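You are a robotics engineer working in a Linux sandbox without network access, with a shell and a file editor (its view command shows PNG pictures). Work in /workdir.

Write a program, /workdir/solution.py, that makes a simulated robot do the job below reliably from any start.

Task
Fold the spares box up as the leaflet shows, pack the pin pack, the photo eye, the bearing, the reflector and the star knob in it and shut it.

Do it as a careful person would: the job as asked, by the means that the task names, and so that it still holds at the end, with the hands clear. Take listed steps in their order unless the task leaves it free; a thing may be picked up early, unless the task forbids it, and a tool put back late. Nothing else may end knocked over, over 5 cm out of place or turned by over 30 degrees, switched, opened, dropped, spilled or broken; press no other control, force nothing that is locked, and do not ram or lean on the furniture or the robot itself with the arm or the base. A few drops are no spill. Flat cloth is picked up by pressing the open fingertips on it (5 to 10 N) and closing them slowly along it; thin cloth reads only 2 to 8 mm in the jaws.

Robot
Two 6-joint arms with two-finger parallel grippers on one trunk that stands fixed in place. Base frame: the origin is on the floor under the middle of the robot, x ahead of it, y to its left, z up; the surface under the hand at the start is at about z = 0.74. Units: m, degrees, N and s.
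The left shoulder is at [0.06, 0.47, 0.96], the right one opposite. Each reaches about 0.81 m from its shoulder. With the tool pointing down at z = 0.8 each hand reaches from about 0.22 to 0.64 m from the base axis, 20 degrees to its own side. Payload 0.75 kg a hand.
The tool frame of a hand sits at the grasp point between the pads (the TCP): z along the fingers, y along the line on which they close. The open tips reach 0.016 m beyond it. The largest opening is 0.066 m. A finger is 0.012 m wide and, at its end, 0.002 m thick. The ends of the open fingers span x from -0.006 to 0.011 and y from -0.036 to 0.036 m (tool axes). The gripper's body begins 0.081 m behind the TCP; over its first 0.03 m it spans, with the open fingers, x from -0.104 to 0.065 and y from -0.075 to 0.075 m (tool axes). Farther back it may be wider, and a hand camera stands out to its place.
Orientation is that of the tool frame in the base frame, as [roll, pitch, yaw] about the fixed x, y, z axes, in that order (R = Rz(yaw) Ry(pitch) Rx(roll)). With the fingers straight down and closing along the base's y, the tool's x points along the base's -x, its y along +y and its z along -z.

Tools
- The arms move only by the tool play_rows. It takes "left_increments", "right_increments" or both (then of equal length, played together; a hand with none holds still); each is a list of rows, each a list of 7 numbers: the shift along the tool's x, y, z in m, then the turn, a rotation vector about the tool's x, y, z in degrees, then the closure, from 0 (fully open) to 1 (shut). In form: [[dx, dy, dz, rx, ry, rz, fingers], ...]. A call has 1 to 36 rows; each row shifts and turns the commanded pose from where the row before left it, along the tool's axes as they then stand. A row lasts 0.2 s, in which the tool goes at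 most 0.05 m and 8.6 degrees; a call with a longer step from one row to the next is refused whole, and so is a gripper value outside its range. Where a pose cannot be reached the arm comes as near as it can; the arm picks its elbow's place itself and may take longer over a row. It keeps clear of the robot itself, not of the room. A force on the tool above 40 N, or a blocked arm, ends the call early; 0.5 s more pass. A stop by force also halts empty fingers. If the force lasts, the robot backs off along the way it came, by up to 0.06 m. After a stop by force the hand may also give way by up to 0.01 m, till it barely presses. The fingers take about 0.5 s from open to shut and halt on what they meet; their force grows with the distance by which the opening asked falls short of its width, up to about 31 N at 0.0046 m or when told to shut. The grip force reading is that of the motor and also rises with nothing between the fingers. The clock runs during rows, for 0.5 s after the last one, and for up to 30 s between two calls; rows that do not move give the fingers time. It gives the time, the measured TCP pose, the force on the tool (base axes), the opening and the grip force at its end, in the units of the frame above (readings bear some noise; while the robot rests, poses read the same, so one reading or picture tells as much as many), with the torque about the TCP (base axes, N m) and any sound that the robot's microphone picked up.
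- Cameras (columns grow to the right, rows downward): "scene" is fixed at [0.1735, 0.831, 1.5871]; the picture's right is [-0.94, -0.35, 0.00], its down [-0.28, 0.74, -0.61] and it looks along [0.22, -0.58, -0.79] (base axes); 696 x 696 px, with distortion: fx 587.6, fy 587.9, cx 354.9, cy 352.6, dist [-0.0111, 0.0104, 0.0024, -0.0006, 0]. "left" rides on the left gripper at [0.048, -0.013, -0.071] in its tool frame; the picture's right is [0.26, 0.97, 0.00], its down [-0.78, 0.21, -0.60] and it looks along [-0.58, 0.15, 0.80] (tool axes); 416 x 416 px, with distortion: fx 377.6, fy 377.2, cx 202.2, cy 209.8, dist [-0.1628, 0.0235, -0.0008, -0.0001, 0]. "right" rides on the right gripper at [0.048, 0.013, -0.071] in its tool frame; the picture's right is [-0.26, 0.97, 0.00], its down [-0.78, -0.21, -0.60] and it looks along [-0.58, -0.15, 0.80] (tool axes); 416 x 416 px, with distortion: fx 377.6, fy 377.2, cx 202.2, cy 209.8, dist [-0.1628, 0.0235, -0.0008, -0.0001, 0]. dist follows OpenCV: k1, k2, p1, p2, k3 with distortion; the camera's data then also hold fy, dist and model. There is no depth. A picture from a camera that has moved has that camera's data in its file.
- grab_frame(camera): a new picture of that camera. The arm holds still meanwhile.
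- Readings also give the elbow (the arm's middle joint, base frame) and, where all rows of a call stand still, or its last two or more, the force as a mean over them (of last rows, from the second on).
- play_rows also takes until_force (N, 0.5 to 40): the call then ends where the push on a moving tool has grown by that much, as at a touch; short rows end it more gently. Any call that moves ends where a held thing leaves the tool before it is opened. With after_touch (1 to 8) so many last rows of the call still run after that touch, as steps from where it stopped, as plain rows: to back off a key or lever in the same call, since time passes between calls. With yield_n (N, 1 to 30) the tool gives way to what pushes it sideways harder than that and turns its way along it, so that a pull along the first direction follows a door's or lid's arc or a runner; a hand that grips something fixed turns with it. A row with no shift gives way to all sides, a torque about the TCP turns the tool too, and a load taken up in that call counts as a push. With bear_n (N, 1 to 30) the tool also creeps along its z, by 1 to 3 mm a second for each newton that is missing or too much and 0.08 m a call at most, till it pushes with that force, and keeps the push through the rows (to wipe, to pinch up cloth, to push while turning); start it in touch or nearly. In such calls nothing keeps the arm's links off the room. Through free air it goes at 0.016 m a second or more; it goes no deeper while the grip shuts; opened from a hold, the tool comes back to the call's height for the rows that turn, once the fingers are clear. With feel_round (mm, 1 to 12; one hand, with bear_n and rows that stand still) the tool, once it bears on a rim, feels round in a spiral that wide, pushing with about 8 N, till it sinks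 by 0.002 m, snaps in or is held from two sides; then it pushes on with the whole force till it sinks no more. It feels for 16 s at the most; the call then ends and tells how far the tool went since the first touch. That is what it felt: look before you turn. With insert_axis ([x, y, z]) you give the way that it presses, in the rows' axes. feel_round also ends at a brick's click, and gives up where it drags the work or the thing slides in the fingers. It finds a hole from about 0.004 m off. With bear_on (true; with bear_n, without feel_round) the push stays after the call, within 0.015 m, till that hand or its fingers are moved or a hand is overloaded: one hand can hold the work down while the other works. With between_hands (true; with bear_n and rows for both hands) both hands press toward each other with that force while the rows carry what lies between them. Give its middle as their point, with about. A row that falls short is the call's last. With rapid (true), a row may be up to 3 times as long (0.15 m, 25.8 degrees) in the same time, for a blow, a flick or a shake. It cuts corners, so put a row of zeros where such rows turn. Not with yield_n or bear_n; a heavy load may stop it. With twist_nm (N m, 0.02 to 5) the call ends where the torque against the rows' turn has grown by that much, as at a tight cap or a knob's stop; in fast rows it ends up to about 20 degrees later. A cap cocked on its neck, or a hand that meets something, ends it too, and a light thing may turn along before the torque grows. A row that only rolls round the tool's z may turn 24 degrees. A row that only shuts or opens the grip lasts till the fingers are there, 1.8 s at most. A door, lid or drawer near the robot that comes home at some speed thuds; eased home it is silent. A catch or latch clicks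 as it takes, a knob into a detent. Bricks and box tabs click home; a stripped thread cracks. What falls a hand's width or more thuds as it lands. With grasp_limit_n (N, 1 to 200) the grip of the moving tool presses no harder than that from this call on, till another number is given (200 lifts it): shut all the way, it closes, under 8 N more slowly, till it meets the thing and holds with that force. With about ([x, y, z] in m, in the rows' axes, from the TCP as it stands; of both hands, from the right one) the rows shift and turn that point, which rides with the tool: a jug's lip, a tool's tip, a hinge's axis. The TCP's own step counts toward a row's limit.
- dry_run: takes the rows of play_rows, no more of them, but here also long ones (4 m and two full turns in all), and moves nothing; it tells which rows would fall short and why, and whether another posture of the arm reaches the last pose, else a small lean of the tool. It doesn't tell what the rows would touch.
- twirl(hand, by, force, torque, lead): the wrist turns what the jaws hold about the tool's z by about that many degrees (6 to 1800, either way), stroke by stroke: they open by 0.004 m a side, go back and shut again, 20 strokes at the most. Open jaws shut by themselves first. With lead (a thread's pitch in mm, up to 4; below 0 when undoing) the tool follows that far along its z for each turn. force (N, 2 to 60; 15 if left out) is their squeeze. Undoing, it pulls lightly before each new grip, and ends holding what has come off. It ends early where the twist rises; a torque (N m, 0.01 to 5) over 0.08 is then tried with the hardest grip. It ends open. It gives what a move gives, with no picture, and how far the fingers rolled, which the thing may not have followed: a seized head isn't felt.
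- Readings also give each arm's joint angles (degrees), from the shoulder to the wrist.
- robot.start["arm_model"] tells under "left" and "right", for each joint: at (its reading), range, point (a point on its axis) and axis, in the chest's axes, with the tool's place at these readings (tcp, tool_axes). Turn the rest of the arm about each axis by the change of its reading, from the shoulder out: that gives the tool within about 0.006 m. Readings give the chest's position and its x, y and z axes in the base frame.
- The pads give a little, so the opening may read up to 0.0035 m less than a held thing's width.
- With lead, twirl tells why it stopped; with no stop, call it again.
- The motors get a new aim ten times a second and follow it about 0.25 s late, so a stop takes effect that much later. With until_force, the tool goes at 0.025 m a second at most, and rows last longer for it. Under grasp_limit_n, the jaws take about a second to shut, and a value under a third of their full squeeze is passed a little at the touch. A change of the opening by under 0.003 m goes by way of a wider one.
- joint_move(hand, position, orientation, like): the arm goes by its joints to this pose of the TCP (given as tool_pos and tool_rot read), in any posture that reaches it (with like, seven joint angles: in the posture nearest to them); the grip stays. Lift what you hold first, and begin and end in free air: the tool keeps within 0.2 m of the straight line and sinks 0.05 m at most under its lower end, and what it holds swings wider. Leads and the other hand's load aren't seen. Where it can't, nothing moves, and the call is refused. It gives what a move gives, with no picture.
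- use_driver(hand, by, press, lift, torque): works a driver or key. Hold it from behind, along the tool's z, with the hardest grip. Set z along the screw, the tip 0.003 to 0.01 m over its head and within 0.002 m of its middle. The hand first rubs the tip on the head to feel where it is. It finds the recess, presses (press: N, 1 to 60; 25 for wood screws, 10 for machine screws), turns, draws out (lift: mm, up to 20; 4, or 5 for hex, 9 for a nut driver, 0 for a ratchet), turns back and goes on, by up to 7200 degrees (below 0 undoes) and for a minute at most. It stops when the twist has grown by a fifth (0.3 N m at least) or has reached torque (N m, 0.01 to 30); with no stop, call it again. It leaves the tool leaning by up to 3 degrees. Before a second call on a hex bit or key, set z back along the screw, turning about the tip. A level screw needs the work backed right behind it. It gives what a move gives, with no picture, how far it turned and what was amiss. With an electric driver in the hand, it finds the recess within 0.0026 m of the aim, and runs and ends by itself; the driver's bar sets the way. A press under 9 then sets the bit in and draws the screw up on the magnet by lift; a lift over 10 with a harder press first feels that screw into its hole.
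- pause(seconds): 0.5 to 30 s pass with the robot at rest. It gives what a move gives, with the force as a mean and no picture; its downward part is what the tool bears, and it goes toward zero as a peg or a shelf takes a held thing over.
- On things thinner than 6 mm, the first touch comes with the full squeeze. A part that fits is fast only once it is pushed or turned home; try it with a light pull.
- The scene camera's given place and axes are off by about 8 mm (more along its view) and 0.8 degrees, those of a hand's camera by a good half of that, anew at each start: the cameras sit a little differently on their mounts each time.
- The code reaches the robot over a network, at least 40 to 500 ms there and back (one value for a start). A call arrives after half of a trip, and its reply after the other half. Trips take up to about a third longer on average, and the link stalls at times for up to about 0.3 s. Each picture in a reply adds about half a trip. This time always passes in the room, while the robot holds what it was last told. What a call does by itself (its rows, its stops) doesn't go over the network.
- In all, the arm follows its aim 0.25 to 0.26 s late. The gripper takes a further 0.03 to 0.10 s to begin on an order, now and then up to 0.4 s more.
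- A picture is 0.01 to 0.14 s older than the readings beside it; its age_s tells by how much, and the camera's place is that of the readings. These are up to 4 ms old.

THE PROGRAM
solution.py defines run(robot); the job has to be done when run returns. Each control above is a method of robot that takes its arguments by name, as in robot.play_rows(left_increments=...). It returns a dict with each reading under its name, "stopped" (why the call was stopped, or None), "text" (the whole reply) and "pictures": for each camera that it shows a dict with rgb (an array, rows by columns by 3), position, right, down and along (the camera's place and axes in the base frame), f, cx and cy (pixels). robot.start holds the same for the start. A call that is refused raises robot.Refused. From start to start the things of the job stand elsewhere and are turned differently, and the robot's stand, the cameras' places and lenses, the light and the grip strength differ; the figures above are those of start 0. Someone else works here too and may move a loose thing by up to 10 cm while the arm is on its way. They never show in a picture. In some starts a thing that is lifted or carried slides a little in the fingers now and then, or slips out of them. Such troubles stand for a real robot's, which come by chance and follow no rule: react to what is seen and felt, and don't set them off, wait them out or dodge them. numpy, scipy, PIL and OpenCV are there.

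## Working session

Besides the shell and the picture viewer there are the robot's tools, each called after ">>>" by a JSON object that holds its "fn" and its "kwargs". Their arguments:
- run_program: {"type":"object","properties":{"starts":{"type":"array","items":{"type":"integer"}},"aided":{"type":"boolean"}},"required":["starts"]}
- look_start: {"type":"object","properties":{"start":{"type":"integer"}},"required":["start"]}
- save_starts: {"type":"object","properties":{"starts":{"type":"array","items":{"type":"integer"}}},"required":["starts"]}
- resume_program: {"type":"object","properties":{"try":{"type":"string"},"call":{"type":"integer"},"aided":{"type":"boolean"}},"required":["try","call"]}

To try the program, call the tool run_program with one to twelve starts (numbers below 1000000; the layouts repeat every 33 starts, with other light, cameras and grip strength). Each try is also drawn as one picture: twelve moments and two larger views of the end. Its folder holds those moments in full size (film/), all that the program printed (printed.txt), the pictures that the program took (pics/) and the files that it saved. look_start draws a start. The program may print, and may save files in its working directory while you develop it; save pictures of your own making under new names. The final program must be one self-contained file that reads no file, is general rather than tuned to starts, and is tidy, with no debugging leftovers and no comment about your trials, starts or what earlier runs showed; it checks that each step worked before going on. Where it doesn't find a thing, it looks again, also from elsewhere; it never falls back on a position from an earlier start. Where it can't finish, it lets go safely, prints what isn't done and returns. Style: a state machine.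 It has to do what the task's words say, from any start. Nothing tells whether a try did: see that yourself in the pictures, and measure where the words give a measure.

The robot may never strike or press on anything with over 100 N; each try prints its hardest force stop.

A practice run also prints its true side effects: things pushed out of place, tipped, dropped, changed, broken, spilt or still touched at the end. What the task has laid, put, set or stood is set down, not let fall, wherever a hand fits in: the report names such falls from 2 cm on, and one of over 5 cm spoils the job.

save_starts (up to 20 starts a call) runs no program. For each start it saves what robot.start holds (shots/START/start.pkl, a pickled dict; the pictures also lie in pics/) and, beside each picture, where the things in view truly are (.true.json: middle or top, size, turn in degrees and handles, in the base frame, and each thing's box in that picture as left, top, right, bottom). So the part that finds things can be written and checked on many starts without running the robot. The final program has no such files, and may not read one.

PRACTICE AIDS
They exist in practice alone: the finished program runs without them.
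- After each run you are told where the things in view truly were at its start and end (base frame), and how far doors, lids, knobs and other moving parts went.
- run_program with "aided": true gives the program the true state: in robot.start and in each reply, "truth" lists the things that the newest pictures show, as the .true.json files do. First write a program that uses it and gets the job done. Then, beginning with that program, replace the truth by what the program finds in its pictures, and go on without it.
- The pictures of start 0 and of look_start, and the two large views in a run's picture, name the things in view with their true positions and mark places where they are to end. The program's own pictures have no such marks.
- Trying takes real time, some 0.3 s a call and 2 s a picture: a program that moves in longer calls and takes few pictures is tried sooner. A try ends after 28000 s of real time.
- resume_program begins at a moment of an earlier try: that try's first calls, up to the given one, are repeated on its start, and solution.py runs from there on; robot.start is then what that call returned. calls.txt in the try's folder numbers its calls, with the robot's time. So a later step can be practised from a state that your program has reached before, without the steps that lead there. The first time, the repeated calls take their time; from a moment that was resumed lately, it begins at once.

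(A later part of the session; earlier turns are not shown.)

>>> {"fn": "run_program", "kwargs": {"starts": [28,21,9,0,27,23,7], "aided": true}}

```text
start 28: the program ran to its end; ended at 1019 s after 484 calls; force stops 4, the hardest at 41 N; side effects: none; picture: runs/062_start28/film.png
truly, at the start (base frame, m): spares box middle [0.353, 0.171, 0.741], turned 12.0 degrees; pin pack middle [0.604, -0.255, 0.751], turned 31.0 degrees; spares box inside top [0.353, 0.173, 0.743], turned 12.0 degrees; photo eye middle [0.325, -0.156, 0.75], turned -74.0 degrees; bearing middle [0.278, -0.279, 0.748], turned -25.0 degrees; reflector middle [0.362, -0.074, 0.748], turned -174.0 degrees; star knob middle [0.448, -0.054, 0.752], turned -40.0 degrees; spares box front wall middle [0.375, 0.072, 0.741], turned to -0.0 degrees (shut 90.0, open 0.0); spares box right side middle [0.46, 0.195, 0.741], turned to 0.0 degrees (shut 90.0, open 0.0); spares box wall top middle [0.38, 0.047, 0.741], turned to -0.0 degrees (shut 90.0, open 0.0); spares box right front ear middle [0.482, 0.093, 0.741], turned to -0.0 degrees (shut 90.0, open 0.0); spares box inner wall middle [0.386, 0.022, 0.741], turned to 0.0 degrees (shut 90.0, open 0.0); spares box back wall middle [0.331, 0.271, 0.741], turned to -0.0 degrees (shut 90.0, open 0.0); spares box left side middle [0.246, 0.148, 0.741], turned to 0.0 degrees (shut 90.0, open 0.0); spares box right back ear middle [0.438, 0.293, 0.741], turned to 0.0 degrees (shut 90.0, open 0.0); spares box left front ear middle [0.269, 0.046, 0.741], turned to -0.0 degrees (shut 90.0, open 0.0)
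truly, at the end (base frame, m): spares box middle [0.393, 0.016, 0.741], turned 2.0 degrees; pin pack middle [0.604, -0.255, 0.751], turned 31.0 degrees; spares box inside top [0.393, 0.018, 0.743], turned 2.0 degrees; photo eye middle [0.386, -0.347, 0.75], turned -160.0 degrees; bearing middle [0.278, -0.279, 0.748], turned -25.0 degrees; reflector middle [0.386, -0.263, 0.748], turned -148.0 degrees; star knob middle [0.489, -0.248, 0.752], turned -60.0 degrees; spares box left lid wing middle [0.287, 0.214, 0.742], turned to 0.1 degrees (shut 90.0, open 0.0); spares box left back ear middle [0.288, 0.111, 0.762], turned to -26.2 degrees (shut 90.0, open 0.0); spares box left front ear middle [0.333, -0.057, 0.769], turned to 99.5 degrees (shut 90.0, open 0.0); spares box left side middle [0.303, 0.013, 0.764], turned to 80.1 degrees (shut 90.0, open 0.0); spares box lid middle [0.386, 0.214, 0.742], turned to -0.0 degrees (shut 90.0, open 0.0); spares box lid flap middle [0.383, 0.306, 0.742], turned to 0.0 degrees (shut 90.0, open 0.0); spares box back wall middle [0.39, 0.118, 0.742], turned to 0.0 degrees (shut 90.0, open 0.0); spares box inner wall middle [0.399, -0.136, 0.747], turned to 3.5 degrees (shut 90.0, open 0.0); spares box wall top middle [0.398, -0.111, 0.742], turned to 7.8 degrees (shut 90.0, open 0.0)
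truly, parts that move: spares box front wall turns from 90 (shut) to 0 (open) degrees: -0 at the start, -7.8 to 0.8 on the way, 0 at the end; spares box right side turns from 90 (shut) to 0 (open) degrees: 0 at the start, 0 to 147.4 on the way, 87.2 at the end; spares box wall top turns from 90 (shut) to 0 (open) degrees: -0 at the start, -0.1 to 25 on the way, 7.8 at the end; spares box right front ear turns from 90 (shut) to 0 (open) degrees: -0 at the start, -26.1 to 9 on the way, 1.4 at the end; spares box inner wall turns from 90 (shut) to 0 (open) degrees: 0 at the start, 0 to 17 on the way, 3.5 at the end; spares box back wall turns from 90 (shut) to 0 (open) degrees: -0 at the start, -0.3 to 1.7 on the way, 0 at the end; spares box left side turns from 90 (shut) to 0 (open) degrees: 0 at the start, 0 to 154.4 on the way, 80.1 at the end; spares box right back ear turns from 90 (shut) to 0 (open) degrees: 0 at the start, -26.6 to 0.4 on the way, -8.5 at the end
#96 folding up the sides: the box is not as it was
#201 folding in the front ears: the photo eye is not rightly in the fingers
#262 folding in the front ears: the box is not as it was
#298 folding in the front ears: stopped in row 14 (right hand): the force on the tool passed its limit at 40 N (the
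#322 folding in the front ears: stopped in row 14 (right hand): the force on the tool passed its limit at 40 N (the
#350 folding in the front ears: the box is not as it was
#378 folding in the front ears: the box is not as it was
#402 folding in the front ears: stopped in row 15 (right hand): the force on the tool passed its limit at 40 N (the
#426 folding in the front ears: stopped in row 14 (right hand): the force on the tool passed its limit at 41 N (the
#478 Not done: folding in the front ears, rolling the front wall in, creasing the wings and the flap, folding in th
END #484 t=1019 real 1921s cpu 81s fold_front_ears {'survey': 1, 'calibrate': 2, 'make_room': 1, 'fold_sides': 15, 'fold_front_ears': 25}

start 21: the program ran to its end; ended at 581 s after 283 calls; force stops 4, the hardest at 40 N; side effects: none; picture: runs/062_start21/film.png
truly, at the start (base frame, m): spares box middle [0.44, 0.325, 0.741], turned -1.0 degrees; pin pack middle [0.334, -0.022, 0.751], turned -134.0 degrees; spares box inside top [0.44, 0.327, 0.743], turned -1.0 degrees; photo eye middle [0.471, -0.023, 0.75], turned -175.0 degrees; bearing middle [0.422, -0.224, 0.748], turned 24.0 degrees; reflector middle [0.532, -0.161, 0.748], turned 23.0 degrees; star knob middle [0.477, 0.075, 0.752], turned 66.0 degrees; spares box left front ear middle [0.329, 0.223, 0.741], turned to -0.0 degrees (shut 90.0, open 0.0); spares box wall top middle [0.437, 0.197, 0.741], turned to -0.0 degrees (shut 90.0, open 0.0); spares box front wall middle [0.438, 0.223, 0.741], turned to -0.0 degrees (shut 90.0, open 0.0); spares box inner wall middle [0.437, 0.172, 0.741], turned to 0.0 degrees (shut 90.0, open 0.0); spares box left side middle [0.33, 0.327, 0.741], turned to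 0.0 degrees (shut 90.0, open 0.0); spares box right front ear middle [0.547, 0.219, 0.741], turned to -0.0 degrees (shut 90.0, open 0.0); spares box right side middle [0.549, 0.323, 0.741], turned to 0.0 degrees (shut 90.0, open 0.0); spares box left back ear middle [0.333, 0.428, 0.741], turned to 0.0 degrees (shut 90.0, open 0.0); spares box back wall middle [0.441, 0.427, 0.741], turned to -0.0 degrees (shut 90.0, open 0.0)
truly, at the end (base frame, m): spares box middle [0.433, 0.038, 0.742], turned 7.0 degrees; pin pack middle [0.486, -0.272, 0.751], turned -156.0 degrees; spares box inside top [0.432, 0.039, 0.743], turned 7.0 degrees; photo eye middle [0.375, -0.312, 0.75], turned -154.0 degrees; bearing middle [0.422, -0.224, 0.748], turned 24.0 degrees; reflector middle [0.532, -0.161, 0.748], turned 23.0 degrees; star knob middle [0.346, -0.231, 0.754], turned 140.0 degrees; spares box left lid wing middle [0.308, 0.224, 0.742], turned to 0.1 degrees (shut 90.0, open 0.0); spares box left back ear middle [0.322, 0.121, 0.764], turned to -32.5 degrees (shut 90.0, open 0.0); spares box left front ear middle [0.363, -0.076, 0.764], turned to 4.1 degrees (shut 90.0, open 0.0); spares box left side middle [0.348, 0.027, 0.764], turned to 91.9 degrees (shut 90.0, open 0.0); spares box lid middle [0.407, 0.234, 0.741], turned to 0.0 degrees (shut 90.0, open 0.0); spares box lid flap middle [0.395, 0.326, 0.742], turned to 0.0 degrees (shut 90.0, open 0.0); spares box inner wall middle [0.452, -0.113, 0.747], turned to 10.6 degrees (shut 90.0, open 0.0); spares box back wall middle [0.42, 0.139, 0.741], turned to 0.1 degrees (shut 90.0, open 0.0); spares box wall top middle [0.449, -0.089, 0.742], turned to 3.9 degrees (shut 90.0, open 0.0)
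truly, parts that move: spares box left front ear turns from 90 (shut) to 0 (open) degrees: -0 at the start, -65.5 to 28.7 on the way, 4.1 at the end; spares box wall top turns from 90 (shut) to 0 (open) degrees: -0 at the start, -0.1 to 15.2 on the way, 3.9 at the end; spares box front wall turns from 90 (shut) to 0 (open) degrees: -0 at the start, -9 to 0.4 on the way, -0.3 at the end; spares box inner wall turns from 90 (shut) to 0 (open) degrees: 0 at the start, 0 to 27.5 on the way, 10.6 at the end; spares box left side turns from 90 (shut) to 0 (open) degrees: 0 at the start, 0 to 156.8 on the way, 91.9 at the end; spares box right front ear turns from 90 (shut) to 0 (open) degrees: -0 at the start, -30.9 to 0.3 on the way, -13 at the end; spares box right side turns from 90 (shut) to 0 (open) degrees: 0 at the start, 0 to 149.2 on the way, 87.7 at the end; spares box left back ear turns from 90 (shut) to 0 (open) degrees: 0 at the start, -65.5 to 0.2 on the way, -32.5 at the end
#70 folding up the sides: stopped in row 6 (left hand): the force on the tool passed its limit at 40 N (the readin
#176 folding in the front ears: stopped in row 11 (right hand): the held thing left the tool
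#239 folding in the front ears: stopped in row 11 (right hand): the force on the tool passed its limit at 40 N (the
#263 folding in the front ears: stopped in row 14 (right hand): the force on the tool passed its limit at 40 N (the
#270 folding in the front ears: there is no way to move the reflector
#271 folding in the front ears: there is no way to move the reflector
#272 folding in the front ears: there is no way to move the reflector
#273 folding in the front ears: there is no way to move the reflector
#274 folding in the front ears: there is no way to move the reflector
#275 folding in the front ears: there is no way to move the reflector
#276 folding in the front ears: there is no way to move the reflector
#277 folding in the front ears: there is no way to move the reflector
#278 folding in the front ears: there is no way to move the reflector
#279 folding in the front ears: there is no way to move the reflector
#280 folding in the front ears: there is no way to move the reflector
#281 folding in the front ears: there is no way to move the reflector
#282 folding in the front ears: there is no way to move the reflector
#283 Not done: folding in the front ears, rolling the front wall in, creasing the wings and the flap, folding in th
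END #283 t=557 real 959s cpu 49s fold_front_ears {'survey': 1, 'calibrate': 2, 'make_room': 1, 'fold_sides': 11, 'fold_front_ears': 25}

start 9: the program ran to its end; ended at 980 s after 431 calls; force stops 4, the hardest at 40 N; side effects: none; picture: runs/062_start9/film.png
truly, at the start (base frame, m): spares box middle [0.413, 0.278, 0.741], turned 33.0 degrees; pin pack middle [0.576, 0.044, 0.751], turned -67.0 degrees; spares box inside top [0.412, 0.28, 0.743], turned 33.0 degrees; photo eye middle [0.584, -0.082, 0.75], turned 4.0 degrees; bearing middle [0.47, -0.212, 0.748], turned 121.0 degrees; reflector middle [0.382, -0.074, 0.748], turned 55.0 degrees; star knob middle [0.302, 0.014, 0.752], turned -14.0 degrees; spares box left side middle [0.321, 0.22, 0.741], turned to 0.0 degrees (shut 90.0, open 0.0); spares box left front ear middle [0.377, 0.132, 0.741], turned to -0.0 degrees (shut 90.0, open 0.0); spares box front wall middle [0.468, 0.193, 0.741], turned to -0.0 degrees (shut 90.0, open 0.0); spares box left back ear middle [0.267, 0.305, 0.741], turned to 0.0 degrees (shut 90.0, open 0.0); spares box wall top middle [0.482, 0.171, 0.741], turned to -0.0 degrees (shut 90.0, open 0.0); spares box back wall middle [0.358, 0.364, 0.741], turned to -0.0 degrees (shut 90.0, open 0.0); spares box inner wall middle [0.495, 0.149, 0.741], turned to 0.0 degrees (shut 90.0, open 0.0); spares box right side middle [0.505, 0.337, 0.741], turned to 0.0 degrees (shut 90.0, open 0.0); spares box right front ear middle [0.561, 0.249, 0.741], turned to -0.0 degrees (shut 90.0, open 0.0)
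truly, at the end (base frame, m): spares box middle [0.394, 0.013, 0.741], turned 0.0 degrees; pin pack middle [0.533, 0.414, 0.751], turned -7.0 degrees; spares box inside top [0.394, 0.014, 0.743], turned 0.0 degrees; photo eye middle [0.506, -0.283, 0.75], turned 23.0 degrees; bearing middle [0.583, -0.327, 0.748], turned 74.0 degrees; reflector middle [0.32, -0.23, 0.748], turned 44.0 degrees; star knob middle [0.406, -0.256, 0.752], turned -75.0 degrees; spares box left front ear middle [0.331, -0.058, 0.769], turned to 101.0 degrees (shut 90.0, open 0.0); spares box inner wall middle [0.395, -0.14, 0.746], turned to 11.8 degrees (shut 90.0, open 0.0); spares box left lid wing middle [0.295, 0.214, 0.742], turned to 0.0 degrees (shut 90.0, open 0.0); spares box left back ear middle [0.293, 0.111, 0.762], turned to -23.7 degrees (shut 90.0, open 0.0); spares box wall top middle [0.395, -0.115, 0.742], turned to -1.2 degrees (shut 90.0, open 0.0); spares box front wall middle [0.395, -0.089, 0.742], turned to 0.2 degrees (shut 90.0, open 0.0); spares box left side middle [0.304, 0.012, 0.764], turned to 79.2 degrees (shut 90.0, open 0.0); spares box right front ear middle [0.481, -0.091, 0.764], turned to 1.9 degrees (shut 90.0, open 0.0); spares box lid middle [0.394, 0.211, 0.741], turned to 0.0 degrees (shut 90.0, open 0.0)
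truly, parts that move: spares box left side turns from 90 (shut) to 0 (open) degrees: 0 at the start, 0 to 152.1 on the way, 79.2 at the end; spares box left front ear turns from 90 (shut) to 0 (open) degrees: -0 at the start, -50.2 to 172 on the way, 101 at the end; spares box front wall turns from 90 (shut) to 0 (open) degrees: -0 at the start, -7 to 0.6 on the way, 0.2 at the end; spares box left back ear turns from 90 (shut) to 0 (open) degrees: 0 at the start, -50.2 to 0.1 on the way, -23.7 at the end; spares box wall top turns from 90 (shut) to 0 (open) degrees: -0 at the start, -1.2 to 14.8 on the way, -1.2 at the end; spares box back wall turns from 90 (shut) to 0 (open) degrees: -0 at the start, -0.4 to 1.6 on the way, -0 at the end; spares box inner wall turns from 90 (shut) to 0 (open) degrees: 0 at the start, 0 to 32.5 on the way, 11.8 at the end; spares box right side turns from 90 (shut) to 0 (open) degrees: 0 at the start, 0 to 149.1 on the way, 88 at the end
#220 folding in the front ears: stopped in row 14 (right hand): the force on the tool passed its limit at 40 N (the
#229 folding in the front ears: the photo eye is not where it was
#236 folding in the front ears: the right hand cannot reach [580. -78.  12.]
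#273 folding in the front ears: the box is not as it was
#309 folding in the front ears: stopped in row 17 (right hand): the force on the tool passed its limit at 40 N (the
#337 folding in the front ears: the box is not as it was
#365 folding in the front ears: the box is not as it was
#389 folding in the front ears: stopped in row 15 (right hand): the force on the tool passed its limit at 40 N (the
#425 Not done: folding in the front ears, rolling the front wall in, creasing the wings and the flap, folding in th
END #431 t=980 real 1818s cpu 62s fold_front_ears {'survey': 1, 'calibrate': 2, 'make_room': 1, 'fold_sides': 12, 'fold_front_ears': 25}

start 0: the program ran to its end; ended at 837 s after 363 calls; force stops 4, the hardest at 40 N; side effects: none; picture: runs/062_start0/film.png
truly, at the start (base frame, m): spares box middle [0.439, 0.421, 0.741], turned -176.0 degrees; pin pack middle [0.587, -0.02, 0.751], turned 88.0 degrees; spares box inside top [0.439, 0.419, 0.743], turned -176.0 degrees; photo eye middle [0.301, 0.008, 0.75], turned 129.0 degrees; bearing middle [0.299, -0.185, 0.748], turned -128.0 degrees; reflector middle [0.555, 0.072, 0.748], turned -17.0 degrees; star knob middle [0.346, 0.077, 0.752], turned -86.0 degrees; spares box back wall middle [0.445, 0.32, 0.741], turned to -0.0 degrees (shut 90.0, open 0.0); spares box right side middle [0.33, 0.414, 0.741], turned to 0.0 degrees (shut 90.0, open 0.0); spares box right back ear middle [0.336, 0.314, 0.741], turned to 0.0 degrees (shut 90.0, open 0.0); spares box front wall middle [0.433, 0.523, 0.741], turned to -0.0 degrees (shut 90.0, open 0.0); spares box left side middle [0.548, 0.428, 0.741], turned to 0.0 degrees (shut 90.0, open 0.0); spares box left back ear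 middle [0.554, 0.327, 0.741], turned to 0.0 degrees (shut 90.0, open 0.0); spares box right front ear middle [0.324, 0.519, 0.741], turned to -0.0 degrees (shut 90.0, open 0.0); spares box lid middle [0.451, 0.223, 0.741], turned to 0.0 degrees (shut 90.0, open 0.0); spares box wall top middle [0.431, 0.549, 0.741], turned to -0.0 degrees (shut 90.0, open 0.0)
truly, at the end (base frame, m): spares box middle [0.395, 0.019, 0.741], turned 2.0 degrees; pin pack middle [0.587, -0.02, 0.751], turned 88.0 degrees; spares box inside top [0.395, 0.021, 0.743], turned 2.0 degrees; photo eye middle [0.341, -0.249, 0.75], turned 38.0 degrees; bearing middle [0.439, -0.222, 0.748], turned 156.0 degrees; reflector middle [0.614, 0.15, 0.748], turned -29.0 degrees; star knob middle [0.504, -0.283, 0.752], turned -125.0 degrees; spares box inner wall middle [0.4, -0.106, 0.784], turned to 58.5 degrees (shut 90.0, open 0.0); spares box left front ear middle [0.338, -0.057, 0.766], turned to 93.5 degrees (shut 90.0, open 0.0); spares box left lid wing middle [0.288, 0.216, 0.742], turned to 0.0 degrees (shut 90.0, open 0.0); spares box wall top middle [0.4, -0.105, 0.76], turned to 12.1 degrees (shut 90.0, open 0.0); spares box left back ear middle [0.3, 0.116, 0.764], turned to -7.0 degrees (shut 90.0, open 0.0); spares box front wall middle [0.399, -0.081, 0.75], turned to 21.7 degrees (shut 90.0, open 0.0); spares box left side middle [0.307, 0.016, 0.764], turned to 85.4 degrees (shut 90.0, open 0.0); spares box right front ear middle [0.456, -0.053, 0.765], turned to 93.3 degrees (shut 90.0, open 0.0); spares box lid middle [0.387, 0.217, 0.742], turned to -0.0 degrees (shut 90.0, open 0.0)
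truly, parts that move: spares box back wall turns from 90 (shut) to 0 (open) degrees: -0 at the start, -0 to 0.5 on the way, 0 at the end; spares box right side turns from 90 (shut) to 0 (open) degrees: 0 at the start, 0 to 150.3 on the way, 88.8 at the end; spares box right back ear turns from 90 (shut) to 0 (open) degrees: 0 at the start, -43.3 to 0.1 on the way, -19.2 at the end; spares box front wall turns from 90 (shut) to 0 (open) degrees: -0 at the start, -2.1 to 92.5 on the way, 21.7 at the end; spares box left side turns from 90 (shut) to 0 (open) degrees: 0 at the start, 0 to 145.3 on the way, 85.4 at the end; spares box left back ear turns from 90 (shut) to 0 (open) degrees: 0 at the start, -20.7 to 0.3 on the way, -7 at the end; spares box right front ear turns from 90 (shut) to 0 (open) degrees: -0 at the start, -43.3 to 172 on the way, 93.3 at the end; spares box lid turns from 90 (shut) to 0 (open) degrees: 0 at the start, -0.2 to 0.1 on the way, -0 at the end
#69 folding up the sides: stopped in row 6 (left hand): the force on the tool passed its limit at 40 N (the readin
#84 folding up the sides: stopped in row 2 (left hand): the force on the tool passed its limit at 40 N (the readin
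#258 rolling the front wall in: stopped in row 3 (right hand): the force on the tool passed its limit at 40 N (the 
#296 rolling the front wall in: stopped in row 3 (right hand): the force on the tool passed its limit at 40 N (the 
#357 Not done: rolling the front wall in, creasing the wings and the flap, folding in the back ears, raising the ba
END #363 t=837 real 1434s cpu 60s roll_front {'survey': 1, 'calibrate': 2, 'make_room': 1, 'fold_sides': 11, 'fold_front_ears': 9, 'roll_front': 7}

start 27: the program ran to its end; ended at 903 s after 440 calls; force stops 10, the hardest at 40 N; side effects: none; picture: runs/062_start27/film.png
truly, at the start (base frame, m): spares box middle [0.402, 0.381, 0.741], turned -30.0 degrees; pin pack middle [0.491, 0.071, 0.751], turned -44.0 degrees; spares box inside top [0.403, 0.382, 0.743], turned -30.0 degrees; photo eye middle [0.347, 0.066, 0.75], turned 173.0 degrees; bearing middle [0.273, 0.136, 0.748], turned 18.0 degrees; reflector middle [0.296, -0.079, 0.748], turned -113.0 degrees; star knob middle [0.617, 0.175, 0.752], turned -72.0 degrees; spares box front wall middle [0.351, 0.293, 0.741], turned to -0.0 degrees (shut 90.0, open 0.0); spares box right side middle [0.497, 0.326, 0.741], turned to 0.0 degrees (shut 90.0, open 0.0); spares box wall top middle [0.338, 0.27, 0.741], turned to -0.0 degrees (shut 90.0, open 0.0); spares box right front ear middle [0.444, 0.236, 0.741], turned to -0.0 degrees (shut 90.0, open 0.0); spares box inner wall middle [0.325, 0.248, 0.741], turned to 0.0 degrees (shut 90.0, open 0.0); spares box back wall middle [0.454, 0.469, 0.741], turned to -0.0 degrees (shut 90.0, open 0.0); spares box left side middle [0.308, 0.436, 0.741], turned to 0.0 degrees (shut 90.0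, open 0.0); spares box left front ear middle [0.256, 0.345, 0.741], turned to -0.0 degrees (shut 90.0, open 0.0); spares box right back ear middle [0.547, 0.413, 0.741], turned to 0.0 degrees (shut 90.0, open 0.0)
truly, at the end (base frame, m): spares box middle [0.392, 0.018, 0.742], turned 1.0 degrees; pin pack middle [0.682, 0.626, 0.751], turned 13.0 degrees; spares box inside top [0.392, 0.02, 0.743], turned 1.0 degrees; photo eye middle [0.473, -0.21, 0.75], turned -148.0 degrees; bearing middle [0.319, -0.214, 0.748], turned -34.0 degrees; reflector middle [0.554, -0.156, 0.748], turned -146.0 degrees; star knob middle [0.617, 0.175, 0.752], turned -72.0 degrees; spares box left front ear middle [0.309, -0.087, 0.764], turned to 4.3 degrees (shut 90.0, open 0.0); spares box inner wall middle [0.393, -0.135, 0.747], turned to 12.7 degrees (shut 90.0, open 0.0); spares box left back ear middle [0.291, 0.114, 0.764], turned to -34.6 degrees (shut 90.0, open 0.0); spares box left lid wing middle [0.291, 0.218, 0.742], turned to 0.1 degrees (shut 90.0, open 0.0); spares box wall top middle [0.393, -0.11, 0.742], turned to 1.1 degrees (shut 90.0, open 0.0); spares box front wall middle [0.393, -0.084, 0.742], turned to 0.0 degrees (shut 90.0, open 0.0); spares box left side middle [0.306, 0.017, 0.764], turned to 91.5 degrees (shut 90.0, open 0.0); spares box right front ear middle [0.488, -0.084, 0.764], turned to -16.2 degrees (shut 90.0, open 0.0); spares box lid middle [0.39, 0.216, 0.741], turned to 0.1 degrees (shut 90.0, open 0.0)
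truly, parts that move: spares box front wall turns from 90 (shut) to 0 (open) degrees: -0 at the start, -8.5 to 0.7 on the way, 0 at the end; spares box right side turns from 90 (shut) to 0 (open) degrees: 0 at the start, 0 to 149.9 on the way, 87.4 at the end; spares box wall top turns from 90 (shut) to 0 (open) degrees: -0 at the start, -0.2 to 14.9 on the way, 1.1 at the end; spares box right front ear turns from 90 (shut) to 0 (open) degrees: -0 at the start, -41.4 to 0.2 on the way, -16.2 at the end; spares box inner wall turns from 90 (shut) to 0 (open) degrees: 0 at the start, 0 to 31.9 on the way, 12.7 at the end; spares box back wall turns from 90 (shut) to 0 (open) degrees: -0 at the start, -0.1 to 2 on the way, -0.1 at the end; spares box left side turns from 90 (shut) to 0 (open) degrees: 0 at the start, 0 to 157.6 on the way, 91.5 at the end; spares box left front ear turns from 90 (shut) to 0 (open) degrees: -0 at the start, -68.2 to 29.9 on the way, 4.3 at the end
#50 folding up the sides: stopped in row 6 (left hand): the force on the tool passed its limit at 40 N (the readin
#246 folding in the front ears: stopped in row 11 (right hand): the force on the tool passed its limit at 40 N (the
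#270 folding in the front ears: stopped in row 15 (right hand): the force on the tool passed its limit at 40 N (the
#302 folding in the front ears: stopped in row 11 (right hand): the force on the tool passed its limit at 40 N (the
#326 folding in the front ears: stopped in row 13 (right hand): the force on the tool passed its limit at 40 N (the
#350 folding in the front ears: stopped in row 14 (right hand): the force on the tool passed its limit at 40 N (the
#374 folding in the front ears: stopped in row 15 (right hand): the force on the tool passed its limit at 40 N (the
#398 folding in the front ears: stopped in row 13 (right hand): the force on the tool passed its limit at 40 N (the
#422 folding in the front ears: stopped in row 14 (right hand): the force on the tool passed its limit at 40 N (the
#437 Not done: folding in the front ears, rolling the front wall in, creasing the wings and the flap, folding in th
END #440 t=903 real 1477s cpu 65s fold_front_ears {'survey': 1, 'calibrate': 2, 'make_room': 1, 'fold_sides': 12, 'fold_front_ears': 25}

start 23: the program ran to its end; ended at 820 s after 430 calls; force stops 10, the hardest at 40 N; side effects: none; picture: runs/062_start23/film.png
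truly, at the start (base frame, m): spares box middle [0.423, 0.061, 0.741], turned -30.0 degrees; pin pack middle [0.469, -0.227, 0.751], turned 130.0 degrees; spares box inside top [0.424, 0.062, 0.743], turned -30.0 degrees; photo eye middle [0.317, -0.235, 0.75], turned 49.0 degrees; bearing middle [0.641, -0.274, 0.748], turned -65.0 degrees; reflector middle [0.327, -0.158, 0.748], turned -165.0 degrees; star knob middle [0.569, -0.169, 0.752], turned 61.0 degrees; spares box left side middle [0.328, 0.114, 0.741], turned to 0.0 degrees (shut 90.0, open 0.0); spares box left front ear middle [0.277, 0.024, 0.741], turned to -0.0 degrees (shut 90.0, open 0.0); spares box front wall middle [0.373, -0.028, 0.741], turned to -0.0 degrees (shut 90.0, open 0.0); spares box wall top middle [0.36, -0.051, 0.741], turned to -0.0 degrees (shut 90.0, open 0.0); spares box left back ear middle [0.378, 0.202, 0.741], turned to 0.0 degrees (shut 90.0, open 0.0); spares box inner wall middle [0.347, -0.073, 0.741], turned to 0.0 degrees (shut 90.0, open 0.0); spares box back wall middle [0.473, 0.149, 0.741], turned to -0.0 degrees (shut 90.0, open 0.0); spares box right side middle [0.518, 0.007, 0.741], turned to 0.0 degrees (shut 90.0, open 0.0); spares box right front ear middle [0.466, -0.084, 0.741], turned to -0.0 degrees (shut 90.0, open 0.0)
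truly, at the end (base frame, m): spares box middle [0.436, 0.04, 0.742], turned 8.0 degrees; pin pack middle [0.469, -0.227, 0.751], turned 130.0 degrees; spares box inside top [0.436, 0.042, 0.743], turned 8.0 degrees; photo eye middle [0.317, -0.235, 0.75], turned 49.0 degrees; bearing middle [0.641, -0.274, 0.748], turned -65.0 degrees; reflector middle [0.39, -0.273, 0.748], turned 31.0 degrees; star knob middle [0.569, -0.169, 0.752], turned 61.0 degrees; spares box left lid wing middle [0.311, 0.226, 0.742], turned to 0.0 degrees (shut 90.0, open 0.0); spares box left back ear middle [0.325, 0.123, 0.764], turned to -32.6 degrees (shut 90.0, open 0.0); spares box left front ear middle [0.368, -0.074, 0.764], turned to 5.1 degrees (shut 90.0, open 0.0); spares box lid middle [0.41, 0.236, 0.741], turned to 0.0 degrees (shut 90.0, open 0.0); spares box lid flap middle [0.398, 0.328, 0.742], turned to 0.0 degrees (shut 90.0, open 0.0); spares box left side middle [0.351, 0.029, 0.764], turned to 92.0 degrees (shut 90.0, open 0.0); spares box back wall middle [0.423, 0.141, 0.741], turned to 0.1 degrees (shut 90.0, open 0.0); spares box inner wall middle [0.456, -0.11, 0.751], turned to 26.4 degrees (shut 90.0, open 0.0); spares box wall top middle [0.453, -0.087, 0.742], turned to 0.7 degrees (shut 90.0, open 0.0)
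truly, parts that move: spares box left side turns from 90 (shut) to 0 (open) degrees: 0 at the start, 0 to 156.2 on the way, 92 at the end; spares box left front ear turns from 90 (shut) to 0 (open) degrees: -0 at the start, -64 to 33.6 on the way, 5.1 at the end; spares box front wall turns from 90 (shut) to 0 (open) degrees: -0 at the start, -8.1 to 0.7 on the way, -0.6 at the end; spares box wall top turns from 90 (shut) to 0 (open) degrees: -0 at the start, -1.3 to 5.1 on the way, 0.7 at the end; spares box left back ear turns from 90 (shut) to 0 (open) degrees: 0 at the start, -64 to 0.2 on the way, -32.6 at the end; spares box inner wall turns from 90 (shut) to 0 (open) degrees: 0 at the start, 0 to 70.2 on the way, 26.4 at the end; spares box back wall turns from 90 (shut) to 0 (open) degrees: -0 at the start, -0.3 to 1.9 on the way, 0.1 at the end; spares box right side turns from 90 (shut) to 0 (open) degrees: 0 at the start, 0 to 148.9 on the way, 87 at the end
#207 folding in the front ears: stopped in row 12 (right hand): the force on the tool passed its limit at 40 N (the
#231 folding in the front ears: stopped in row 14 (right hand): the force on the tool passed its limit at 40 N (the
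#255 folding in the front ears: stopped in row 14 (right hand): the force on the tool passed its limit at 40 N (the
#279 folding in the front ears: stopped in row 15 (right hand): the force on the tool passed its limit at 40 N (the
#303 folding in the front ears: stopped in row 15 (right hand): the force on the tool passed its limit at 40 N (the
#327 folding in the front ears: stopped in row 14 (right hand): the force on the tool passed its limit at 40 N (the
#351 folding in the front ears: stopped in row 14 (right hand): the force on the tool passed its limit at 40 N (the
#375 folding in the front ears: stopped in row 14 (right hand): the force on the tool passed its limit at 40 N (the
#399 folding in the front ears: stopped in row 15 (right hand): the force on the tool passed its limit at 40 N (the
#423 folding in the front ears: stopped in row 15 (right hand): the force on the tool passed its limit at 40 N (the
#430 Not done: folding in the front ears, rolling the front wall in, creasing the wings and the flap, folding in th
END #430 t=820 real 1563s cpu 75s fold_front_ears {'survey': 1, 'calibrate': 2, 'make_room': 1, 'fold_sides': 12, 'fold_front_ears': 25}

start 7: the program ran to its end; ended at 687 s after 344 calls; force stops 1, the hardest at 40 N; side effects: none; picture: runs/062_start7/film.png
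truly, at the start (base frame, m): spares box middle [0.463, 0.306, 0.741], turned 20.0 degrees; pin pack middle [0.358, 0.054, 0.751], turned 65.0 degrees; spares box inside top [0.463, 0.308, 0.743], turned 20.0 degrees; photo eye middle [0.53, -0.134, 0.75], turned 162.0 degrees; bearing middle [0.476, -0.002, 0.748], turned 134.0 degrees; reflector middle [0.552, 0.105, 0.748], turned 156.0 degrees; star knob middle [0.447, -0.08, 0.752], turned -62.0 degrees; spares box back wall middle [0.429, 0.402, 0.741], turned to -0.0 degrees (shut 90.0, open 0.0); spares box left back ear middle [0.327, 0.365, 0.741], turned to 0.0 degrees (shut 90.0, open 0.0); spares box left side middle [0.36, 0.27, 0.741], turned to 0.0 degrees (shut 90.0, open 0.0); spares box lid middle [0.397, 0.493, 0.741], turned to 0.0 degrees (shut 90.0, open 0.0); spares box right back ear middle [0.532, 0.438, 0.741], turned to 0.0 degrees (shut 90.0, open 0.0); spares box left lid wing middle [0.302, 0.463, 0.741], turned to 0.0 degrees (shut 90.0, open 0.0); spares box right side middle [0.566, 0.343, 0.741], turned to 0.0 degrees (shut 90.0, open 0.0); spares box front wall middle [0.498, 0.211, 0.741], turned to -0.0 degrees (shut 90.0, open 0.0); spares box left front ear middle [0.396, 0.172, 0.741], turned to -0.0 degrees (shut 90.0, open 0.0)
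truly, at the end (base frame, m): spares box middle [0.441, 0.042, 0.742], turned 12.0 degrees; pin pack middle [0.455, -0.228, 0.751], turned 31.0 degrees; spares box inside top [0.441, 0.043, 0.743], turned 12.0 degrees; photo eye middle [0.493, -0.301, 0.75], turned -159.0 degrees; bearing middle [0.343, -0.228, 0.748], turned 126.0 degrees; reflector middle [0.599, 0.528, 0.748], turned -175.0 degrees; star knob middle [0.405, -0.312, 0.752], turned -82.0 degrees; spares box left lid wing middle [0.304, 0.219, 0.742], turned to 0.1 degrees (shut 90.0, open 0.0); spares box left back ear middle [0.332, 0.122, 0.764], turned to -6.0 degrees (shut 90.0, open 0.0); spares box left front ear middle [0.379, -0.077, 0.764], turned to 7.0 degrees (shut 90.0, open 0.0); spares box lid middle [0.402, 0.236, 0.741], turned to 0.0 degrees (shut 90.0, open 0.0); spares box lid flap middle [0.383, 0.326, 0.742], turned to 0.0 degrees (shut 90.0, open 0.0); spares box left side middle [0.355, 0.024, 0.764], turned to 85.2 degrees (shut 90.0, open 0.0); spares box back wall middle [0.421, 0.141, 0.742], turned to -0.0 degrees (shut 90.0, open 0.0); spares box inner wall middle [0.472, -0.108, 0.746], turned to 11.7 degrees (shut 90.0, open 0.0); spares box wall top middle [0.467, -0.083, 0.742], turned to 0.7 degrees (shut 90.0, open 0.0)
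truly, parts that move: spares box back wall turns from 90 (shut) to 0 (open) degrees: -0 at the start, -0 to 0.9 on the way, -0 at the end; spares box left back ear turns from 90 (shut) to 0 (open) degrees: 0 at the start, -23.2 to 0.2 on the way, -6 at the end; spares box left side turns from 90 (shut) to 0 (open) degrees: 0 at the start, 0 to 144.5 on the way, 85.2 at the end; spares box lid turns from 90 (shut) to 0 (open) degrees: 0 at the start, -0.2 to 0 on the way, 0 at the end; spares box right back ear turns from 90 (shut) to 0 (open) degrees: 0 at the start, -30.2 to 0.3 on the way, -12.3 at the end; spares box left lid wing turns from 90 (shut) to 0 (open) degrees: 0 at the start, 0 to 0.1 on the way, 0.1 at the end; spares box right side turns from 90 (shut) to 0 (open) degrees: 0 at the start, 0 to 148.9 on the way, 87.3 at the end; spares box front wall turns from 90 (shut) to 0 (open) degrees: -0 at the start, -2.8 to 0.7 on the way, 0 at the end
#251 folding in the front ears: stopped in row 13 (right hand): the force on the tool passed its limit at 40 N (the
#262 folding in the front ears: the star knob is not where it was
#270 folding in the front ears: the star knob is not where it was
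#278 folding in the front ears: the star knob is not where it was
#295 folding in the front ears: a part is not to be found
#301 folding in the front ears: the star knob is not where it was
#309 folding in the front ears: the star knob is not where it was
#317 folding in the front ears: the star knob is not where it was
#325 folding in the front ears: the star knob is not where it was
#342 folding in the front ears: a part is not to be found
#344 Not done: folding in the front ears, rolling the front wall in, creasing the wings and the flap, folding in th
END #344 t=687 real 1259s cpu 84s fold_front_ears {'survey': 1, 'calibrate': 2, 'make_room': 2, 'fold_sides': 12, 'fold_front_ears': 25}
```

```bash
cd /workdir; ls; wc -l lib/*.py; ls runs | tail -20
```

```text
__pycache__
dev
lib
lib_old
mk
pics
runs
shots
solution.py
start0
tmp
   153 lib/a_geo.py
    84 lib/b_box.py
   185 lib/c_see.py
   202 lib/d_est.py
   212 lib/e_arm.py
    59 lib/f_fold.py
   100 lib/g_find.py
   120 lib/h_parts.py
   213 lib/i_bench.py
   229 lib/j_handle.py
   278 lib/k_folder.py
   281 lib/l_job.py
   111 lib/x_dev.py
  2227 total
051_start31
052_start31
053_start31
054_start31
055_start31
056_start31
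057_start31
058_start31
059_start31
060_start31
061_start21
061_start28
061_start9
062_start0
062_start21
062_start23
062_start27
062_start28
062_start7
062_start9
```

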